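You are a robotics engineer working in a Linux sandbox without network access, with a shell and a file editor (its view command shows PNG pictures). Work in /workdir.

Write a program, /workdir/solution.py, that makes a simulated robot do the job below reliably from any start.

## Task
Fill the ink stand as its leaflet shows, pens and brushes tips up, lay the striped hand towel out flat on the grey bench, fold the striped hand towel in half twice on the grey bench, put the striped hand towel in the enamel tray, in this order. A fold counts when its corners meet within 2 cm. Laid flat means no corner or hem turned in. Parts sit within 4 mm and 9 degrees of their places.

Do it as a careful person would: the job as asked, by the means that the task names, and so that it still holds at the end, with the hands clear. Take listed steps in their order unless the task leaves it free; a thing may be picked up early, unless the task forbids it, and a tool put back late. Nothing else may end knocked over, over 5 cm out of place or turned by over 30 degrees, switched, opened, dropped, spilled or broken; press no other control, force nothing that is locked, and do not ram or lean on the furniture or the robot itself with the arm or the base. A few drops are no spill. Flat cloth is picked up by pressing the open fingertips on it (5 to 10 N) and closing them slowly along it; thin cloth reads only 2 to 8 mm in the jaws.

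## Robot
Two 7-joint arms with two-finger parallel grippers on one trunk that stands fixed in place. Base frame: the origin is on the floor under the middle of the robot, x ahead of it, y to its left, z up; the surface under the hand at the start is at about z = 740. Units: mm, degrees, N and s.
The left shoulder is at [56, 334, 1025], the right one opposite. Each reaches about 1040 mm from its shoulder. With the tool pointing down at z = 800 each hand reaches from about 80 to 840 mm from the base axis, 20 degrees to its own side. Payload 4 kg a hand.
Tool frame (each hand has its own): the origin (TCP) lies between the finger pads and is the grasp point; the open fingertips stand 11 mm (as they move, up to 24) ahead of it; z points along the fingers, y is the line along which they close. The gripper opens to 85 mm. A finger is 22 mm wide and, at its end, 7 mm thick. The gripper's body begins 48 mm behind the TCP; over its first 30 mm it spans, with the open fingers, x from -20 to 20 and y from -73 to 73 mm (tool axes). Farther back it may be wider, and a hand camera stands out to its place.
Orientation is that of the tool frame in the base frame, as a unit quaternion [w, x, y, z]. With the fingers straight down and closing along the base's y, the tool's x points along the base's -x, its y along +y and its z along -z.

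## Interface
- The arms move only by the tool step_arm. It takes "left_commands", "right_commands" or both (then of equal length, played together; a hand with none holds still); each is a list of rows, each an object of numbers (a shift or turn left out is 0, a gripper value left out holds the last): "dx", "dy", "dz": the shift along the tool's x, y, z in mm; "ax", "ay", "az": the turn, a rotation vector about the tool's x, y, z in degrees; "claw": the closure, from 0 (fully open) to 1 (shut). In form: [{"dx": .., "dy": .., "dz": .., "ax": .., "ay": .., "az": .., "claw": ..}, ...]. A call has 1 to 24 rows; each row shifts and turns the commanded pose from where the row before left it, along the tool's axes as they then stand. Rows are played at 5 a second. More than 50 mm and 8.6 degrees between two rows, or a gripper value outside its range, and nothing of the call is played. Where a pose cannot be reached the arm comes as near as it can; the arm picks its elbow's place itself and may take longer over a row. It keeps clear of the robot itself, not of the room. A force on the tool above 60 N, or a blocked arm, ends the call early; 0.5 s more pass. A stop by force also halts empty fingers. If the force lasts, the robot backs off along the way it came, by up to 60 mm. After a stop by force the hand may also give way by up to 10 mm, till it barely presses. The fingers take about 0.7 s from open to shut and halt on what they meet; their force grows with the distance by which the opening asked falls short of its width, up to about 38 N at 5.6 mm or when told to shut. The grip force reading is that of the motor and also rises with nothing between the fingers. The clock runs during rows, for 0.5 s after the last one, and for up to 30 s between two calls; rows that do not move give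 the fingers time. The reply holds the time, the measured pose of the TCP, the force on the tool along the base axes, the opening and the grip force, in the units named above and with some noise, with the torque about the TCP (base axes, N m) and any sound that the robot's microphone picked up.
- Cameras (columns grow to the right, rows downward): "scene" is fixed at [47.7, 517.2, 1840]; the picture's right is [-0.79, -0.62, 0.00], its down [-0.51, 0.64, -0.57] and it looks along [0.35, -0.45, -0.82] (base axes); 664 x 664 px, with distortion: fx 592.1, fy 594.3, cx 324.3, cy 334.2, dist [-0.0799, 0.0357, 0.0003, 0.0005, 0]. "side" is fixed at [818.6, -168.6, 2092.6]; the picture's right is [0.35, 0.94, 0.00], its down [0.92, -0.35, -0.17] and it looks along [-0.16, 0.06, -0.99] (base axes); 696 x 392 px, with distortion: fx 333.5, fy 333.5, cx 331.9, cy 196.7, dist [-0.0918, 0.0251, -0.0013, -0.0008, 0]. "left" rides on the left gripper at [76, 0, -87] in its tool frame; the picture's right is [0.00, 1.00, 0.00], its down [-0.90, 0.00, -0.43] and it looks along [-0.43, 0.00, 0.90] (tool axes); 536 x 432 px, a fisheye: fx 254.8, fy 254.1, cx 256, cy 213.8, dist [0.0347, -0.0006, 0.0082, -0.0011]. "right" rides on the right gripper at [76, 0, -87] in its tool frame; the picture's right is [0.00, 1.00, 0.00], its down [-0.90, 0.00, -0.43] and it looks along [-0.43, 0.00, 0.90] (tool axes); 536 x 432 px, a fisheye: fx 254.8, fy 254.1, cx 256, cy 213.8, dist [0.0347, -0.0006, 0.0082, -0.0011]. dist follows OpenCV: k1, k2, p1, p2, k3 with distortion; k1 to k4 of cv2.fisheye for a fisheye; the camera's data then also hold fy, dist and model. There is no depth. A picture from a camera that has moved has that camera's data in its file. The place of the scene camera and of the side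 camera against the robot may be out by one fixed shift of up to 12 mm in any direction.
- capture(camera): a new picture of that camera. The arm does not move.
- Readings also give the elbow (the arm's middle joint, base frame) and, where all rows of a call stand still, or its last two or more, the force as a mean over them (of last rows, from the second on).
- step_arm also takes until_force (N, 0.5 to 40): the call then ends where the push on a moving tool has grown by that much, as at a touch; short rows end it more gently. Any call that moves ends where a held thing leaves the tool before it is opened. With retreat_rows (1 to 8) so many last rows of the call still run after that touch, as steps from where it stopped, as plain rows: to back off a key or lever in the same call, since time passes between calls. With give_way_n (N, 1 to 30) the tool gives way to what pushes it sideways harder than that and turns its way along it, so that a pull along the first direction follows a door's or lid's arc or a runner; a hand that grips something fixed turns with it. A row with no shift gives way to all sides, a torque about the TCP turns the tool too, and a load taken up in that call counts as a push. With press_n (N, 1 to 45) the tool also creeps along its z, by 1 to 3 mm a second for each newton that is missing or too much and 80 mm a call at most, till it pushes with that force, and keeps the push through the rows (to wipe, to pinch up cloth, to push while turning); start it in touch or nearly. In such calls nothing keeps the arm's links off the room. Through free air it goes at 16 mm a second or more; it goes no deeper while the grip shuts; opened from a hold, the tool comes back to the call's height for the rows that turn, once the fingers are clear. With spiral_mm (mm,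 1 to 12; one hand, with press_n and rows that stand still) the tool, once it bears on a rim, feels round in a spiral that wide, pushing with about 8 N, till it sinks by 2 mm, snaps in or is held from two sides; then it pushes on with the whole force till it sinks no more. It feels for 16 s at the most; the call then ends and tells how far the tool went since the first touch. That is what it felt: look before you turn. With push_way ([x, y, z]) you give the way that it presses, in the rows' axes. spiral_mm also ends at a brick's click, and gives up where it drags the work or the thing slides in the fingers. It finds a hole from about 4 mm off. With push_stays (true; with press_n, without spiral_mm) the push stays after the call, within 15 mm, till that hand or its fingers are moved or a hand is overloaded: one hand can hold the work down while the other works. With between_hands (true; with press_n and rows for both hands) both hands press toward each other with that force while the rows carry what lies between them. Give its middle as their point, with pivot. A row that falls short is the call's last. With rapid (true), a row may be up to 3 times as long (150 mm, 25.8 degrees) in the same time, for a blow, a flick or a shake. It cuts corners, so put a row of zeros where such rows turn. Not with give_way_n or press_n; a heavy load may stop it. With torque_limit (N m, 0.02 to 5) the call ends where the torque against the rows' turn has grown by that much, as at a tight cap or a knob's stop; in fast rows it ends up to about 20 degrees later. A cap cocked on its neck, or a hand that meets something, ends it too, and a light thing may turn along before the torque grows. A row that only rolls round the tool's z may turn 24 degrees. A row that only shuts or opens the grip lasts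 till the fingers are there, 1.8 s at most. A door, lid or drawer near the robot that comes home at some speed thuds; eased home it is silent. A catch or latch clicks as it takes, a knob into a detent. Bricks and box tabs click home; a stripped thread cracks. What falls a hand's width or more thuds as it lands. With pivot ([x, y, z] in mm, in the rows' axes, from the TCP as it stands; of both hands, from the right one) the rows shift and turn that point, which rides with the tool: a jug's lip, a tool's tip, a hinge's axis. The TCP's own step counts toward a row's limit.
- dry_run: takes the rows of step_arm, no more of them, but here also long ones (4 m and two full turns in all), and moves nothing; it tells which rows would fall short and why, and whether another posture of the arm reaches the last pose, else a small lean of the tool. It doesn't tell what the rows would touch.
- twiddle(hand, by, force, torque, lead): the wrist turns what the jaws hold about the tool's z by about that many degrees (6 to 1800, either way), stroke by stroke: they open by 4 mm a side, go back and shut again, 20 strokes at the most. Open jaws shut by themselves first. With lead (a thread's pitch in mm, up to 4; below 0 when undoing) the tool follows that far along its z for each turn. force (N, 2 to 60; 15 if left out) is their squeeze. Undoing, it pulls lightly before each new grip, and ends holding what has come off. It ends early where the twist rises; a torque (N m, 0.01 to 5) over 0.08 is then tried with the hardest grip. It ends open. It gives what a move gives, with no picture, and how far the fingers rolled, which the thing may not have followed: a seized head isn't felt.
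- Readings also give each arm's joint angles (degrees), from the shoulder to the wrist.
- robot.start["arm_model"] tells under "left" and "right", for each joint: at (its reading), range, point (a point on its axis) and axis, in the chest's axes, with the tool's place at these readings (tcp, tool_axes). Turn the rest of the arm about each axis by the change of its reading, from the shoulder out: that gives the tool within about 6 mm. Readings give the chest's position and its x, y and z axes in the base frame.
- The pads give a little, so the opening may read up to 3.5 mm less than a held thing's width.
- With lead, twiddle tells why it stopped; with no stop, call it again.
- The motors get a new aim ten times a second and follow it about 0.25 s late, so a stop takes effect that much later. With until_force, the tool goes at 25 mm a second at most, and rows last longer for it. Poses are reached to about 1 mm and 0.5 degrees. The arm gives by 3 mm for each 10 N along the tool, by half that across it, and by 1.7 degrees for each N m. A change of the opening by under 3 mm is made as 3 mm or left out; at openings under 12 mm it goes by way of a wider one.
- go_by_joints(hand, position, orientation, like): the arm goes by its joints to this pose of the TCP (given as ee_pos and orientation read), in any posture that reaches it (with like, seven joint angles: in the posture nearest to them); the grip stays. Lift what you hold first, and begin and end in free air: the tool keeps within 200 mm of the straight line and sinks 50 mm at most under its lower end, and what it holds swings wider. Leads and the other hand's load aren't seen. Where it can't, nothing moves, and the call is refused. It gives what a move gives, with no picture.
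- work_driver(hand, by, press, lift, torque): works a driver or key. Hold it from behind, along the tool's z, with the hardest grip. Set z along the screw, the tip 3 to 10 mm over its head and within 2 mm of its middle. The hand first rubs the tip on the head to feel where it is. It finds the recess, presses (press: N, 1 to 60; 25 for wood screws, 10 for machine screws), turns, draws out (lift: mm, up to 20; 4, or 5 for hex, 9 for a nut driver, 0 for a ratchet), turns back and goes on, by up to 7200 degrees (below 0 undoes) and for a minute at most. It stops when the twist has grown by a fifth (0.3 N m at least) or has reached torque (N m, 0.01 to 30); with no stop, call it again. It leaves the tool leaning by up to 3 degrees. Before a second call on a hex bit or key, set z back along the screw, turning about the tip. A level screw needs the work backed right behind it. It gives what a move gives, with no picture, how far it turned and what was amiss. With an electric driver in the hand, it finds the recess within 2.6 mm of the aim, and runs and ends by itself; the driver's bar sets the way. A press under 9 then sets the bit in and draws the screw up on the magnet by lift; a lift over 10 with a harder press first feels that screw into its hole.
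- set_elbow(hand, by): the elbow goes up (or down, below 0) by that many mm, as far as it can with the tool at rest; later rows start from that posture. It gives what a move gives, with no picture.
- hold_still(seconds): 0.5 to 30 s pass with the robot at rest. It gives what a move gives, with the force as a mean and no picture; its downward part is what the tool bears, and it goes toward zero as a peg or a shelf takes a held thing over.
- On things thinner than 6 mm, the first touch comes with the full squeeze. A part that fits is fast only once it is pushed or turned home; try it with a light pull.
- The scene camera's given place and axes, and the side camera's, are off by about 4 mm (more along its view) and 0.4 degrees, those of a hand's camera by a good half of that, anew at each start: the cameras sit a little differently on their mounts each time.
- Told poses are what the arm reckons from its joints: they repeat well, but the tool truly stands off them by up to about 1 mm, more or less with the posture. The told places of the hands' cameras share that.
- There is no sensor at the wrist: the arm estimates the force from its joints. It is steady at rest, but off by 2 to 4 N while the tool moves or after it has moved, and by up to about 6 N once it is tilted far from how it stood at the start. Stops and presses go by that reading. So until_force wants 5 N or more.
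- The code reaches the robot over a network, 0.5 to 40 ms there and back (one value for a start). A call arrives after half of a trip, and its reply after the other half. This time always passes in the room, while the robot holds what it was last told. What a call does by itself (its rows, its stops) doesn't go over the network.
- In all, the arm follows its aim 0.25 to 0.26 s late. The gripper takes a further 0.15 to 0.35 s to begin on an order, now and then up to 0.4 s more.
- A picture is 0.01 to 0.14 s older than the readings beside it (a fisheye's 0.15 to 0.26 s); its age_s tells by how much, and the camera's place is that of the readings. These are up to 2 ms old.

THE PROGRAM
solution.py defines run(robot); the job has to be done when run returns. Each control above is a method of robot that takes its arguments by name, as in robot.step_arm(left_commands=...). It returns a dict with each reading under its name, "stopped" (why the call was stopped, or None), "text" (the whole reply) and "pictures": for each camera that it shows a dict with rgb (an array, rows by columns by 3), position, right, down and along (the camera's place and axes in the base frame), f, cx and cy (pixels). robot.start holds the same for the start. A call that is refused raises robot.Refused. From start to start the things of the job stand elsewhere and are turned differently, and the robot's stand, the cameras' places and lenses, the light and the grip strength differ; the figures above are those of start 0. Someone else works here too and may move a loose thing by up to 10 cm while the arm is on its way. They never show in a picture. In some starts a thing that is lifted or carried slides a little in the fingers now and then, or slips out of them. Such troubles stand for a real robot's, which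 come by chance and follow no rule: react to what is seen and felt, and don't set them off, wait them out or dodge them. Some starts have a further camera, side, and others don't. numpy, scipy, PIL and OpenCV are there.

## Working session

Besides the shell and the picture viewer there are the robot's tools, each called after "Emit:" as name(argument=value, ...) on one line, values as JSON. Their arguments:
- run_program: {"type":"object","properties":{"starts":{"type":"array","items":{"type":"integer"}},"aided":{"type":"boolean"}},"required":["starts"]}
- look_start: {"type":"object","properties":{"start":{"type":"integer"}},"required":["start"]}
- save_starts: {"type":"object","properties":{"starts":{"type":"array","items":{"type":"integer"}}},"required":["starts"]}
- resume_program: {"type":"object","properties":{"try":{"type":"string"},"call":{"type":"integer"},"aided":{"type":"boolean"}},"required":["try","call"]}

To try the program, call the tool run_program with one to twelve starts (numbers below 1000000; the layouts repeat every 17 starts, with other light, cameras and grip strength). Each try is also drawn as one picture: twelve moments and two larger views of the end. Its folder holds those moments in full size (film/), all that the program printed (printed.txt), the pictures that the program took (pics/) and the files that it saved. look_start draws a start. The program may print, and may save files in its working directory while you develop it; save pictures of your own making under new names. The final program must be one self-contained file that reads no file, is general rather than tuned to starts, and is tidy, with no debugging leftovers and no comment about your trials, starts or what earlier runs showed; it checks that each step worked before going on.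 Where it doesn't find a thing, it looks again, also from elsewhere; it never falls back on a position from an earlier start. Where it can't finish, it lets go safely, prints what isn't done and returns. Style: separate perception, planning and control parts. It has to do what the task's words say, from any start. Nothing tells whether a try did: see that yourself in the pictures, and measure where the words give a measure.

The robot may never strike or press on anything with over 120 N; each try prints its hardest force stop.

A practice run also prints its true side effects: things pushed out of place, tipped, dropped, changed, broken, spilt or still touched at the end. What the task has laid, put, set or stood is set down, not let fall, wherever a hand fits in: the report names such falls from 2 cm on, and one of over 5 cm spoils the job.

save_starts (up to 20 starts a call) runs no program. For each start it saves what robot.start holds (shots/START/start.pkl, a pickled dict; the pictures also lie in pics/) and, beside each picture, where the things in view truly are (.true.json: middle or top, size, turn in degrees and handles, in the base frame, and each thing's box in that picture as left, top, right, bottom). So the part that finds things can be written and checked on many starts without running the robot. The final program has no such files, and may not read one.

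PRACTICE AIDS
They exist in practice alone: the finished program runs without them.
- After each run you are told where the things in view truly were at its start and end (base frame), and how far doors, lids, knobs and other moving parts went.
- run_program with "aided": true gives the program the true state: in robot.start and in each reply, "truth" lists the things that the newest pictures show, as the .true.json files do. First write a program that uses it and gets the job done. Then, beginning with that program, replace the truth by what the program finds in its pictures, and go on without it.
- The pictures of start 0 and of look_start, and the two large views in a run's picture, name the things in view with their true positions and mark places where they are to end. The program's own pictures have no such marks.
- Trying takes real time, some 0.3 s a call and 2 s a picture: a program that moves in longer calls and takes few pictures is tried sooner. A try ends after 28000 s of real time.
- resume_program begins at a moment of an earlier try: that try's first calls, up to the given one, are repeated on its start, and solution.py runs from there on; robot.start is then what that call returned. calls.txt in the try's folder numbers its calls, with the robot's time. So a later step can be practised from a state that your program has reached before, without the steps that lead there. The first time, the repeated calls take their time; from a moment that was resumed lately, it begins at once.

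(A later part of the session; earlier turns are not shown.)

```bash
cd /workdir && wc -l src/*.py && ls runs | tail -20
```

```text
   102 src/a_head.py
   202 src/b1_view.py
   408 src/b2_things.py
    98 src/b3_scene.py
   156 src/b4_towel.py
   120 src/c0_arm.py
   258 src/c1_plan.py
   141 src/c2_towel.py
    20 src/cam.py
   105 src/d_hands.py
   100 src/e1_work.py
   287 src/e2_stand.py
   257 src/e3_towel.py
    15 src/kin.py
    29 src/y1.py
     9 src/y2.py
     6 src/y3.py
    16 src/y4.py
    95 src/z_log.py
  2424 total
016_start9
017_start7
018_start0
018_start1
018_start11
019_start0
020_start11
020_start12
020_start15
020_start28
020_start29
020_start32
021_start11
021_start12
021_start15
021_start28
021_start29
021_start32
021_start45
021_start46
```

```bash
cd /workdir && cat src/e3_towel.py && cat src/y4.py
```

```text
class TowelWork:
    """Looking at the towel and taking hold of it, for the three steps that handle it."""

    def __init__(self, worker):
        self.worker, self.hands = worker, worker.hands
        self.solid = Relief(self.scene, towel=False)
        self.place = flat_place(self.solid, self.scene)
        self.holds = {}

    @property
    def scene(self):
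        return self.worker.scene

    def inspect(self, hand, middle=None):
        """The towel and its free corners, from two looks."""
        middle, cloths = self.place.point[:2] if middle is None else middle, []
        if not self.holds:
            self.worker.make_way_for(hand, Relief(self.scene))
        for aside in (70.0, -20.0):
            pose = viewpoint(hand, self.solid, middle + [0.0, aside * SIDE[hand]], 345.0, 0.0, tilts=(8.0, 20.0))
            if pose is not None:
                self.worker.reach(hand, pose, Relief(self.scene), opening=85.0)
                cloths.append(Cloth(self.worker.look(hand), self.scene, middle))
        corners = []
        for first, second in zip(cloths, cloths[::-1]):
            corners += [seen_twice(first, second, corner) for corner in first.corners()] if first is not second else first.corners()
        corners.sort(key=lambda corner: -corner.score)
        corners = [corner for index, corner in enumerate(corners) if all(distance(corner.point, other.point) > 15.0 for other in corners[:index])]
        self.scene.towel_seen(cloths[-1])
        note("inspect", hand, cloths[-1], corners)
        return cloths[-1], corners

    def easiest(self, holds, route_for):
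        """Of several holds for one hand, the one that strains the arm least on the route to come."""
        def strain(hold):
            path = path_through(hold.hand, [hold.tool, hold.tool, *route_for(hold)])
            return max(-2.0, self.hands.arms[hold.hand].best_posture(self.hands.joints(hold.hand), path, self.solid.wall)[1])

        return min(holds, key=strain) if len(holds) > 1 else holds[0]

    def holding(self, hand):
        return hand in self.holds and 0.5 < self.hands.opening(hand) < 30.0

    def take(self, holds, route_for):
        """Pinch the towel with one hand or both; tell whether all have hold."""
        hands, relief = self.hands, Relief(self.scene)
        if len(holds) == 1 and not self.holds:
            self.worker.make_way_for(holds[0].hand, relief)
        for hold in sorted(holds, key=lambda hold: hold.hand != "right"):
            above = hold.tool.shifted(UP * (35.0 if hold.corner else 75.0))
            if not self.worker.reach(hold.hand, above, relief, opening=hold.opening, then=[hold.tool, *route_for(hold)]):
                return False
        self.worker.pinch({hold.hand: hold.tool for hold in holds}, holds[0].opening, {hold.hand: hold.shift for hold in holds})
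        self.holds.update({hold.hand: hold for hold in holds})
        note("took", {hold.hand: (hands.opening(hold.hand), hold.corner and (PINCH[0], hold.corner.free)) for hold in holds})
        PINCH.append(PINCH.pop(0))
        return all(self.holding(hold.hand) for hold in holds)

    def carry(self, route_for, step=25.0):
        """Take every holding hand along its route; tell whether they all got there with the towel."""
        stopped = self.hands.follow({hand: route_for(hold) for hand, hold in self.holds.items()}, step=step)
        return stopped is None and all(map(self.holding, self.holds))

    def let_go(self, *hands):
        if hands:
            self.hands.stay(hands, 2, opening=26.0)
            self.hands.follow({hand: [self.hands.aim[hand].shifted(UP * 60.0 - self.hands.aim[hand].axes[:, 2] * 30.0)] for hand in hands}, step=25.0)
        for hand in hands:
            del self.holds[hand]

    def give_up_holds(self):
        """Whatever still hangs from the hands is laid on the bench before they open."""
        self.let_go(*[hand for hand in self.holds if not self.holding(hand)])
        hands = self.hands
        if any(tip_of(hands.aim[hand])[2] > BENCH_Z + 30.0 for hand in self.holds):
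            if len(self.holds) == 1:
                self.worker.make_way_for(next(iter(self.holds)), Relief(self.scene))
            span = min(LONG_SPAN, distance(*(hands.aim[hand].point for hand in HANDS)) - 20.0) if len(self.holds) == 2 else 300.0
            self.carry(lambda hold: [hold.pose(self.place, 40.0, span / 2, 18.0, (10.0, 0.0))])
        self.let_go(*self.holds)


class Spreader:
    """The second step: find the two corners of a long hem, let the towel hang from them and lay it out."""

    def __init__(self, work):
        self.work, self.hands, self.place = work, work.hands, work.place

    def run(self):
        work = self.work
        middle = work.scene.towel_middle()
        for _ in range(ROUNDS):
            cloth, corners = work.inspect("right", middle)
            middle = None
            flat = flat_frame(cloth, corners)
            if flat is not None and not AGAIN:
                return flat
            corners = [corner for corner in corners if corner.score > 0.55 and corner.height < 14.0]
            pair = self.long_pair(corners)
            if pair is None:
                self.work_from_one_corner(cloth, corners)
            elif work.take(pair, self.spread_route):
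                self.stretch_and_lay()
            work.give_up_holds()
        raise Unfinished("the towel is not laid out flat")

    def spread_route(self, hold):
        return [hang_pose(hold, self.place, LONG_SPAN), *lay_route(hold, self.place, LONG_SPAN, 100.0, 5.0, 10.0)]

    def long_pair(self, corners):
        """Holds for both hands on two corners whose long hems point at each other."""
        work, pairs = self.work, []
        for left in corners:
            for right in corners:
                across = left.point - right.point
                skew = max(angle_between(right.long, across), angle_between(left.long, -across))
                if left.striped != right.striped and 160.0 < np.linalg.norm(across) < TOWEL_LENGTH + 12.0 and across[1] > 0.5 * abs(across[0]) and skew < 60.0:
                    pairs.append((0.01 * skew - left.score - right.score, left, right))
        for _, left, right in sorted(pairs, key=lambda pair: pair[0]):
            holds = [corner_holds(hand, corner, work.solid, work.scene) for hand, corner in zip(HANDS, (left, right))]
            if all(holds):
                pair = [work.easiest(choices, self.spread_route) for choices in holds]
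                if hands_apart(pair[0].tool, pair[1].tool) > 35.0:
                    return pair
        return None

    def work_from_one_corner(self, cloth, corners):
        """The right hand keeps one corner while the left tries others. Drawn out, the towel ends in a corner;
        stretched between those two and laid down, it shows the other two."""
        work = self.work

        def route(hold):
            return draw_route(hold, self.place) + self.spread_route(hold)

        choices = [corner_holds("right", corner, work.solid, work.scene) for corner in corners]
        choices += [plain_holds("right", point, work.solid, work.scene) for point in cloth.tips()]
        anchor = next((work.easiest(holds, route) for holds in choices if holds), None)
        if anchor is None or not work.take([anchor], route) or not work.carry(lambda hold: draw_route(hold, self.place), 30.0):
            return
        note("drawn")
        if anchor.corner is None or self.hands.opening("right") > 4.5:
            return
        for _ in range(5):
            second = self.second_hold(anchor, *work.inspect("left"))
            if second is None:
                return
            if not work.take([second], self.spread_route):
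                work.let_go(*work.holds.keys() & {"left"})
            elif not self.stretch_and_lay():
                return

    def second_hold(self, anchor, cloth, corners):
        """A hold for the left hand on the other corner of the held hem, or else on the far end of the towel."""
        work, held = self.work, self.hands.aim["right"]
        others = [corner for corner in corners if corner.striped != anchor.corner.striped and corner.score > 0.5 and corner.height < 14.0]
        choices = [corner_holds("left", corner, work.solid, work.scene) for corner in sorted(others, key=lambda corner: distance(corner.point, held.point))]
        choices += [plain_holds("left", point, work.solid, work.scene) for point in sorted(cloth.tips(), key=lambda point: -distance(point, held.point))[:2]]
        choices = [[hold for hold in holds if hands_apart(hold.tool, held) > 35.0 and distance(hold.tool.point, held.point) > 170.0] for holds in choices]
        return next((work.easiest(holds, self.spread_route) for holds in choices if holds), None)

    def stretch_and_lay(self):
        """Stretch what the hands hold and lay it down. Unless it was a long hem, the right hand keeps its hold and True is returned."""
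        work, hands, place = self.work, self.hands, self.place
        span = np.clip(distance(hands.aim["left"].point, hands.aim["right"].point) - 25.0, 235.0, 370.0)
        if not work.carry(lambda hold: [hang_pose(hold, place, span)]):
            return False
        hands.rest()
        hands.follow({hand: [hang_pose(hold, place, 430.0)] for hand, hold in work.holds.items()}, step=5.0, until_force=6.0)
        span = distance(tip_of(hands.pose("left")), tip_of(hands.pose("right"))) - 5.0
        note("stretched", span)
        if not all(map(work.holding, HANDS)):
            return False
        if abs(span - LONG_SPAN) < 22.0:
            self.lay_out(span)
            return False
        if not work.carry(lambda hold: [hang_pose(hold, place, span), *lay_route(hold, place, span, 95.0, 36.0, 5.0)]):
            return False
        work.let_go("left")
        return True

    def lay_out(self, span):
        work, hands, place = self.work, self.hands, self.place
        far = TOWEL_WIDTH / 2
        variant = next(VARIANTS)

        def go(x, y, height, **options):
            hands.follow({hand: [hold.pose(place, x, span / 2 + y, height)] for hand, hold in work.holds.items()}, **options)

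        if not work.carry(lambda hold: [hang_pose(hold, place, span), *lay_route(hold, place, span, far - 36.0, 6.0, 0.0)]):
            return
        note("laid", variant)
        go(far - 36.0 + 14.0, 0.0, 4.0, opening=32.0, step=4.0)
        note("opened")
        if variant == 0:
            go(far + 8.0, 6.0, 3.0, step=6.0)
            note("swept")
        hands.follow({hand: [hands.aim[hand].shifted(UP * 60.0)] for hand in HANDS}, step=20.0)
        note("released")
        work.holds.clear()


class Folder:
    """The last two steps. A fold is made by lifting the towel at its middle line and laying it down again."""

    def __init__(self, work):
        self.work, self.hands, self.place = work, work.hands, work.place

    def drape(self, choices, frame, span, length, end, opening):
        """Take the towel with one of each hand's holds and lay it along the frame's x; tell whether that went through."""
        work = self.work
        if not all(choices):
            return False

        def route(hold, lean):
            height = 3.0 + (opening / 2 + 7.0) * np.sin(np.radians(lean))
            return drape_route(hold, frame, span, length, end, lean, height), retreat_route(hold, frame, span, end, lean, height)

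        holds = [work.easiest(options, lambda hold: route(hold, 45.0)[0]) for options in choices]
        lean = steepest_lean(lambda lean: {hold.hand: sum(route(hold, lean), [])[-4:] for hold in holds}, (50.0, 43.0, 36.0, 29.0, 22.0), work.solid, opening)
        done = work.take(holds, lambda hold: route(hold, lean)[0]) and work.carry(lambda hold: route(hold, lean)[0], 20.0)
        note("fold laid", done, lean)
        if done:
            self.hands.stay(work.holds, 2, opening=opening)
            self.hands.follow({hand: route(hold, lean)[1] for hand, hold in work.holds.items()}, step=15.0)
            work.holds.clear()
        work.give_up_holds()
        return done

    def outline(self, middle=None, **options):
        """Middle, heading, length and width of the towel."""
        work = self.work
        middle = self.place.point[:2] if middle is None else middle
        work.worker.travel("right", viewpoint("right", work.solid, middle, 345.0, 0.0, tilts=(8.0, 20.0)), Relief(work.scene), opening=85.0)
        cloth = Cloth(work.worker.look("right"), work.scene, middle, BENCH_Z + 6.0, **options)
        work.scene.towel_seen(cloth)
        found = cloth.plan.rectangle(cloth.mask)
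        note("fold seen", cloth, found[1], found[2], found[3], cloth.area / found[2] / found[3])
        return found

    def run(self, flat):
        work, scene = self.work, self.work.scene
        span = LONG_SPAN - 2.0
        choices = [square_holds(hand, flat.place([0.0, SIDE[hand] * span / 2, 0.0])[:2], flat, 36.0, work.solid, scene) for hand in HANDS]
        if not self.drape(choices, self.place, span - 2.0, TOWEL_WIDTH / 2 - 12.0, 25.0, 17.0):
            return
        middle, angle, length, width = self.outline()
        frame = level_frame(middle, BENCH_Z, wrap(angle, 180.0, -90.0))
        if not self.drape([square_holds("right", middle, frame, 60.0, work.solid, scene)], frame, 0.0, TOWEL_LENGTH / 2 - 20.0, 95.0, 25.0):
            return
        middle, angle, length, width = self.outline()
        frame = level_frame(middle, BENCH_Z, wrap(angle, 180.0, -90.0))
        tray = level_frame(scene.tray.point, TRAY_FLOOR, scene.tray.yaw)
        point = frame.place([length / 2 - 38.0 + 25.0, 0.0, 0.0])[:2]
        if not self.drape([square_holds("right", point, frame, 50.0, work.solid, scene, -25.0)], tray, 0.0, TOWEL_LENGTH / 2 - 25.0, 62.0, 22.0):
            return
        self.outline(tray.point[:2], tray=True)
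import itertools
ROUNDS=8; AGAIN=False; LIMIT=260
VARIANTS=itertools.cycle([(START//17)%2,1-(START//17)%2])
PINCH=[(7,34,0),(7,34,.5),(6,44,0),(-8,44,.5)]; PINCH=PINCH[START%4:]+PINCH[:START%4]
def run(robot):
    global SPY
    SPY=robot=Spy(robot); W=robot.worker=Worker(robot)
    try:
        W.survey(); W.scene.seated=set(PARTS)
        work=TowelWork(W); log('* place',work.place.point,work.place.yaw,W.scene.front)
        flat=Spreader(work).run(); log('* FLAT')
        Folder(work).run(flat); log('* DONE')
    except Unfinished as e: log('* UNFINISHED',e)
    except TimeoutError: log('* LIMIT')
    except Exception:
        import traceback; log('* CRASH', traceback.format_exc())
```

```bash
cd /workdir && cat src/c2_towel.py src/b4_towel.py
```

```text
# --------------------------------------------------------------------------------------
# Planning: the towel
# --------------------------------------------------------------------------------------

HEM_OPENING, HEM_DEPTH, HEM_OFFSET = 34.0, 25.0, 13.0
LONG_SPAN = TOWEL_LENGTH - 2 * HEM_OFFSET


def tip_pose(point, facing, lean=(0.0, 0.0)):
    """The tool pose that has the closed fingertips at a point."""
    axes = tool_axes(facing, lean)
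    return Pose(np.asarray(point, float) - axes[:, 2] * FINGER_REACH, axes)


def tip_of(pose):
    return pose.place(UP * FINGER_REACH)


def flat_place(relief, scene):
    """The frame of the open towel on the bench, x along its stripes, with the most room for it and the fingers."""
    shares = np.linspace(-0.5, 0.5, 15)
    sides = [(grid([-0.5], shares), 9.0), (grid([0.5], shares), 30.0), (grid(shares, [-0.5, 0.5]), 14.0)]
    rim = np.vstack([points for points, _ in sides]) * [TOWEL_WIDTH, TOWEL_LENGTH]
    wanted = np.concatenate([np.full(len(points), room) for points, room in sides])
    middles = grid(scene.front + TOWEL_WIDTH / 2 + np.arange(4.0, 90.0, 3.0), scene.stand.point[1] + np.arange(-150.0, 200.0, 4.0))
    best = None
    for yaw in np.arange(-16.0, 16.1, 2.0):
        spare = relief.plan.values(relief.room, middles[:, None] + rim @ turn_z(yaw)[:2, :2].T) - wanted
        scores = -np.log(np.exp(-spare / 6.0).sum(1)) * 6.0 - 0.15 * abs(yaw)
        if best is None or scores.max() > best[0]:
            best = scores.max(), level_frame(middles[scores.argmax()], BENCH_Z, yaw)
    return best[1]


@dataclass
class Hold:
    """A pinch on the towel: where the tool presses, and how it shifts while the jaws close."""
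    hand: str
    tool: Pose
    opening: float
    shift: np.ndarray
    camera_inward: bool = True
    corner: Corner = None

    def pose(self, place, x, y, height, lean=(0.0, 0.0)):
        """The tool over a point of `place`, turned so that the held hem points to the other hand's side; y is outward."""
        side = SIDE[self.hand]
        facing = place.yaw - 90.0 * side * (1.0 if self.camera_inward else -1.0)
        return tip_pose(place.place([x, y * side, height]), facing, place.axes[:2, :2] @ [lean[0], lean[1] * side])


def pinch_pose(hand, point, facing, opening, relief, scene):
    """A tool with both open fingertips on the bench's level, leaning only about the line of its jaws; None if there is none."""
    for tilt in (0.0, 7.0, -7.0, 14.0, -14.0, 21.0, -21.0):
        tool = tip_pose(at(point - way(facing) * 0.3 * tilt, BENCH_Z + 5.0 + 0.2 * abs(tilt)), facing, way(facing) * tilt)
        fingers = tool.place(box_points((-4, -opening / 2 - 5, FINGER_REACH), (4, opening / 2 + 5, FINGER_REACH)))
        if reachable(hand, tool, 130.0) and fingers[:, 0].min() > scene.front and relief.clearance(tool, hand_points(opening + 2.0)) > 2.0:
            return tool
    return None


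def corner_holds(hand, corner, relief, scene):
    """Both fingertips on the cloth at a corner, closing across its long hem."""
    outer, opening, shift = PINCH[0]
    point, holds = corner.inside(HEM_OFFSET, outer + opening / 2), []
    for inward in (True, False):
        tool = pinch_pose(hand, point, heading(corner.long * (1.0 if inward else -1.0)), opening, relief, scene)
        if tool is not None:
            holds.append(Hold(hand, tool, opening, corner.short * opening * shift, inward, corner))
    return holds


def square_holds(hand, point, frame, opening, relief, scene, shift=0.0):
    """Holds at a point with the jaws closing along a frame's x."""
    holds = []
    for inward in (True, False):
        tool = pinch_pose(hand, point, frame.yaw - 90.0 * SIDE[hand] * (1.0 if inward else -1.0), opening, relief, scene)
        if tool is not None:
            holds.append(Hold(hand, tool, opening, frame.axes[:2, 0] * shift, inward))
    return holds


def plain_holds(hand, point, relief, scene, opening=40.0):
    """From above on whatever lies there, with the jaws turned any way."""
    pointing = heading(at(point, 0.0) - shoulder(hand))
    tools = [pinch_pose(hand, point, pointing + turned, opening, relief, scene) for turned in (0.0, 45.0, -45.0, 90.0, -90.0)]
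    return [Hold(hand, tool, opening, np.zeros(2)) for tool in tools if tool is not None][:1]


def hands_apart(first, second):
    """The least distance between two hands at these tool poses."""
    points = hand_points(HEM_OPENING)
    return float(np.linalg.norm(first.place(points)[:, None] - second.place(points), axis=-1).min())


def draw_route(hold, place):
    """Up till the towel hangs free, then down towards the hand's own side, so that it trails out on the bench."""
    start = place.local(tip_of(hold.tool))
    return [hold.pose(place, 0.4 * start[0], 0.5 * start[1] * SIDE[hold.hand], 230.0, (0.0, 10.0)),
            hold.pose(place, -5.0, -190.0, 455.0, (0.0, 30.0)),
            hold.pose(place, -5.0, -170.0, 400.0, (0.0, 30.0)),
            hold.pose(place, 10.0, 255.0, 62.0, (0.0, 10.0))]


def hang_pose(hold, place, span):
    return hold.pose(place, -20.0, span / 2, 285.0, (12.0, 0.0))


def lay_route(hold, place, span, end, height, lean):
    """From over the bench's front edge to the far side: the lower hem is drawn over the edge and stays taut."""
    return [hold.pose(place, -TOWEL_WIDTH / 2 - 40.0, span / 2, 255.0, (22.0, 0.0)),
            hold.pose(place, -TOWEL_WIDTH / 2 - 30.0, span / 2, 212.0, (22.0, 0.0)),
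            hold.pose(place, end - 45.0, span / 2, height + 22.0, (max(lean, 8.0), 0.0)),
            hold.pose(place, end, span / 2, height, (lean, 0.0))]


def drape_route(hold, frame, span, length, end, lean, height):
    """Lift till `length` hangs free, and lay it along the frame's x with the fingers ending at `end`, leaning ahead."""
    here, start = frame.local(tip_of(hold.tool)), end - length - 22.0
    return [hold.pose(frame, (here[0] + start) / 2, span / 2 if span else here[1] * SIDE[hold.hand] / 2, length + 45.0, (5.0, 0.0)),
            hold.pose(frame, start, span / 2, length + 22.0, (12.0, 0.0)),
            hold.pose(frame, start + 6.0, span / 2, length - 5.0, (15.0, 0.0)),
            hold.pose(frame, end - 28.0, span / 2, height + 17.0, (max(15.0, lean - 5.0), 0.0)),
            hold.pose(frame, end, span / 2, height, (lean, 0.0))]


def retreat_route(hold, frame, span, end, lean, height):
    """Out of a fold without lifting it: ahead first, then up."""
    return [hold.pose(frame, end + 26.0, span / 2, height + 12.0, (0.8 * lean, 0.0)),
            hold.pose(frame, end + 34.0, span / 2, height + 75.0, (0.3 * lean, 0.0))]


def steepest_lean(routes_for, leans, relief, opening):
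    """The first lean whose routes are in reach and keep the hands off the things around."""
    body = hand_points(opening)
    body = body[body[:, 2] < 0.0]
    for lean in leans:
        if all(reachable(hand, pose, 135.0) and relief.clearance(pose, body) > 6.0 for hand, route in routes_for(lean).items() for pose in route):
            return lean
    return leans[-1]

# --------------------------------------------------------------------------------------
# Perception: the towel
# --------------------------------------------------------------------------------------

TOWEL_LENGTH, TOWEL_WIDTH = 357.0, 246.0
STRIPE_PERIOD, STRIPE_WIDTH = 44.7, 8.0
CLOTH_Z = BENCH_Z + 1.5


@dataclass
class Corner:
    """A corner of the towel with the ways of its two hems. Stripes run along the short hem; at one end one lies on it."""
    point: np.ndarray
    long: np.ndarray
    short: np.ndarray
    striped: bool
    score: float
    height: float = 0.0
    free: float = 0.0

    def inside(self, along_long, along_short):
        return self.point + self.long * along_long + self.short * along_short


def grid(first, second):
    return np.stack(np.meshgrid(first, second), -1).reshape(-1, 2).astype(float)


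class Cloth:
    """The towel as it shows in one view, seen from above at the level where it lies."""

    def __init__(self, view, scene, middle, level=CLOTH_Z, tray=False):
        self.view = view
        self.plan = plan = Plan([view], middle - [240.0, 330.0], middle + [240.0, 330.0], level, 1.0)
        light, red, blue = np.moveaxis(plan.tones, -1, 0)
        self.stripe = np.clip((blue - red - 0.08) / 0.3, 0.0, 1.0) * (red < 0.0) * (blue + red < 0.2)
        cream = np.maximum((red - blue - 0.03) / 0.08, (light - 0.06) / 0.14) * (red < 0.14) * (blue > -0.17) * (light > -0.7)
        self.cover = np.clip(np.maximum(cream, 2.0 * self.stripe), 0.0, 1.0)
        other = ~plan.seen
        if scene.tray is not None and not tray:
            other |= plan.inside(footprint(scene.tray, TRAY_SIZE + 16.0))
        if scene.stand is not None:
            other |= plan.inside(footprint(scene.stand, STAND_SIZE + 2.0))
        other |= scene.resample(scene.behind, plan)
        pieces = blobs(opened(closed((self.cover > 0.5) & ~other, 3), 3), 2500)
        self.mask = max(pieces, key=lambda piece: self.stripe[piece].sum(), default=np.zeros_like(other))
        self.mask = ndimage.binary_fill_holes(self.mask)
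        self.cover = np.where(shrunk(self.mask, 3), 1.0, self.cover * grown(self.mask, 4)).astype(np.float32)
        self.hidden = grown(other, 2)

    @property
    def area(self):
        return self.plan.area(self.mask)

    def outline(self):
        contours, _ = cv2.findContours(self.mask.astype(np.uint8), cv2.RETR_EXTERNAL, cv2.CHAIN_APPROX_NONE)
        return self.plan.points(max(contours, key=len)[:, 0]) if contours else np.zeros((0, 2))

    def tips(self):
        """Points a little inside the ends that stick out farthest, and last the middle."""
        core = self.plan.xy[shrunk(self.mask, 13)]
        if len(core) == 0:
            return []
        middle, tips = core.mean(0), []
        ends = [core[np.argmax(core @ way(angle))] for angle in range(0, 360, 15)]
        for end in sorted(ends, key=lambda end: -distance(end, middle)):
            if all(distance(end, tip) > 50.0 for tip in tips):
                tips.append(end)
        return tips + [core[np.linalg.norm(core - middle, axis=1).argmin()]]

    def corner_scores(self, points, longs, shorts, striped):
        """How well bare bench, cloth and stripes lie around each of these would-be corners, from 0 to 1."""
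        def mean(image, offsets):
            return self.plan.values(image, points[:, None] + offsets[:, :1] * longs[:, None] + offsets[:, 1:] * shorts[:, None]).mean(1)

        along, across = np.arange(2.0, 31.0, 4.0), np.arange(4.0, 27.0, 5.0)
        first = 0.0 if striped else STRIPE_PERIOD - STRIPE_WIDTH
        bare = 1.0 - np.maximum(self.cover, 0.5 * self.hidden)
        score = mean(bare, grid(along, [-2.5, -6.0])) * mean(bare, grid([-2.5, -6.0], along))
        score *= mean(self.cover, grid(along, [2.0, 5.0])) * mean(self.cover, grid([2.0, 5.0], along))
        score *= 1.0 - mean(self.stripe, grid(np.arange(13.0 if striped else 4.0, 31.0, 3.0), across))
        return score * (0.35 + 0.65 * mean(self.stripe, grid([first + 2.5, first + 5.5], across)))

    def free_hem(self, corner):
        """How far from a corner its short hem runs along bare bench, with no other layer over it."""
        along = np.arange(6.0, 80.0, 2.0)
        first = 0.0 if corner.striped else STRIPE_PERIOD - STRIPE_WIDTH

        def most(image, offsets):
            return np.max([self.plan.values(image, corner.inside(offset, along[:, None])) for offset in offsets], 0)

        clear = (most(1.0 - self.cover, (-4.0, -8.0, -12.0)) > 0.5) & (most(self.stripe, first + np.arange(-6.0, 15.0, 3.0)) > 0.4)
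        return float(along[np.argmin(np.r_[clear[:-1], False])])

    def best_corner(self, point, inward, reach, swing, kinds):
        """The likeliest corner near a point, with its bisector near the heading `inward`."""
        best = None
        for step, turn_step in ((2.0, 5.0), (0.7, 1.7)):
            steps, angles = np.arange(-reach, reach + 0.1, step), inward + np.arange(-swing, swing + 0.1, turn_step)
            points = np.repeat(point + grid(steps, steps), len(angles), 0)
            angles = np.tile(angles, len(steps) ** 2)
            for striped, sense in kinds:
                longs, shorts = way(angles - 45.0 * sense).T, way(angles + 45.0 * sense).T
                scores = self.corner_scores(points, longs, shorts, striped)
                index = scores.argmax()
                if best is None or scores[index] > best.score:
                    best = Corner(points[index], longs[index], shorts[index], striped, float(scores[index]))
            point, inward, reach, swing, kinds = best.point, heading(best.long + best.short), 1.4, 3.4, [kind_of(best)]
        return best

    def corners(self, least=0.25):
        """The corners that lie free on the bench, the clearest first."""
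        outline, found = self.outline(), []
        before, after = np.roll(outline, 16, 0) - outline, np.roll(outline, -16, 0) - outline
        bend = (before * after).sum(1) / (np.linalg.norm(before, axis=1) * np.linalg.norm(after, axis=1) + 1e-6)
        convex = self.plan.values(self.mask, outline + (before + after) / 4) > 0.5 if len(outline) else []
        for index in np.flatnonzero((bend > -0.62) & (bend == ndimage.maximum_filter1d(bend, 21, mode="wrap")) & convex):
            inward = heading(unit(before[index]) + unit(after[index]))
            corner = self.best_corner(outline[index] - way(inward), inward, 6.0, 20.0, [(striped, sense) for striped in (True, False) for sense in (1, -1)])
            if corner.score > least and all(distance(corner.point, other.point) > 12.0 for other in found):
                found.append(corner)
        return sorted(found, key=lambda corner: -corner.score)


def kind_of(corner):
    return corner.striped, int(np.sign(wrap(heading(corner.short) - heading(corner.long))))


def seen_twice(first, second, corner):
    """The corner where two views agree on it: one that stands off the bench shows at different places in them."""
    near, far = first.view.camera.point, second.view.camera.point
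    best = None
    for height in np.arange(0.0, 56.0, 5.0):
        point = near + (at(corner.point, CLOTH_Z) - near) * (1.0 - height / (near[2] - CLOTH_Z))
        shown = far + (point - far) * (far[2] - CLOTH_Z) / (far[2] - point[2])
        other = second.best_corner(shown[:2], heading(corner.long + corner.short), 2.0, 5.0, [kind_of(corner)])
        if best is None or other.score > best.score:
            best = other
    rays = np.array([near - at(corner.point, CLOTH_Z), far - at(best.point, CLOTH_Z)])
    slopes = rays[:, :2] / rays[:, 2:]
    height = float(np.clip((best.point - corner.point) @ (slopes[0] - slopes[1]) / np.sum((slopes[0] - slopes[1]) ** 2), 0.0, 60.0))
    point = corner.point + slopes[0] * height if height > 9.0 else (corner.point + best.point) / 2
    return Corner(point, corner.long, corner.short, corner.striped, (corner.score + best.score) / 2, height, first.free_hem(corner))


def flat_frame(cloth, corners):
    """The frame of the towel (x along its stripes) if all four corners lie out and nothing is turned in; else None."""
    corners = [corner for corner in corners if corner.score > 0.55 and corner.height < 12.0][:4]
    if len(corners) < 4 or cloth.area < 0.96 * TOWEL_LENGTH * TOWEL_WIDTH:
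        return None
    points = np.array([corner.point for corner in corners])
    middle, angle, _, _ = cloth.plan.rectangle(cloth.mask)
    frame = level_frame(points.mean(0), BENCH_Z, wrap(angle - 90.0, 180.0))
    local = frame.local(np.c_[points, np.zeros(4)])[:, :2]
    return frame if np.abs(np.abs(local) - [TOWEL_WIDTH / 2, TOWEL_LENGTH / 2]).max() < 8.0 else None
```

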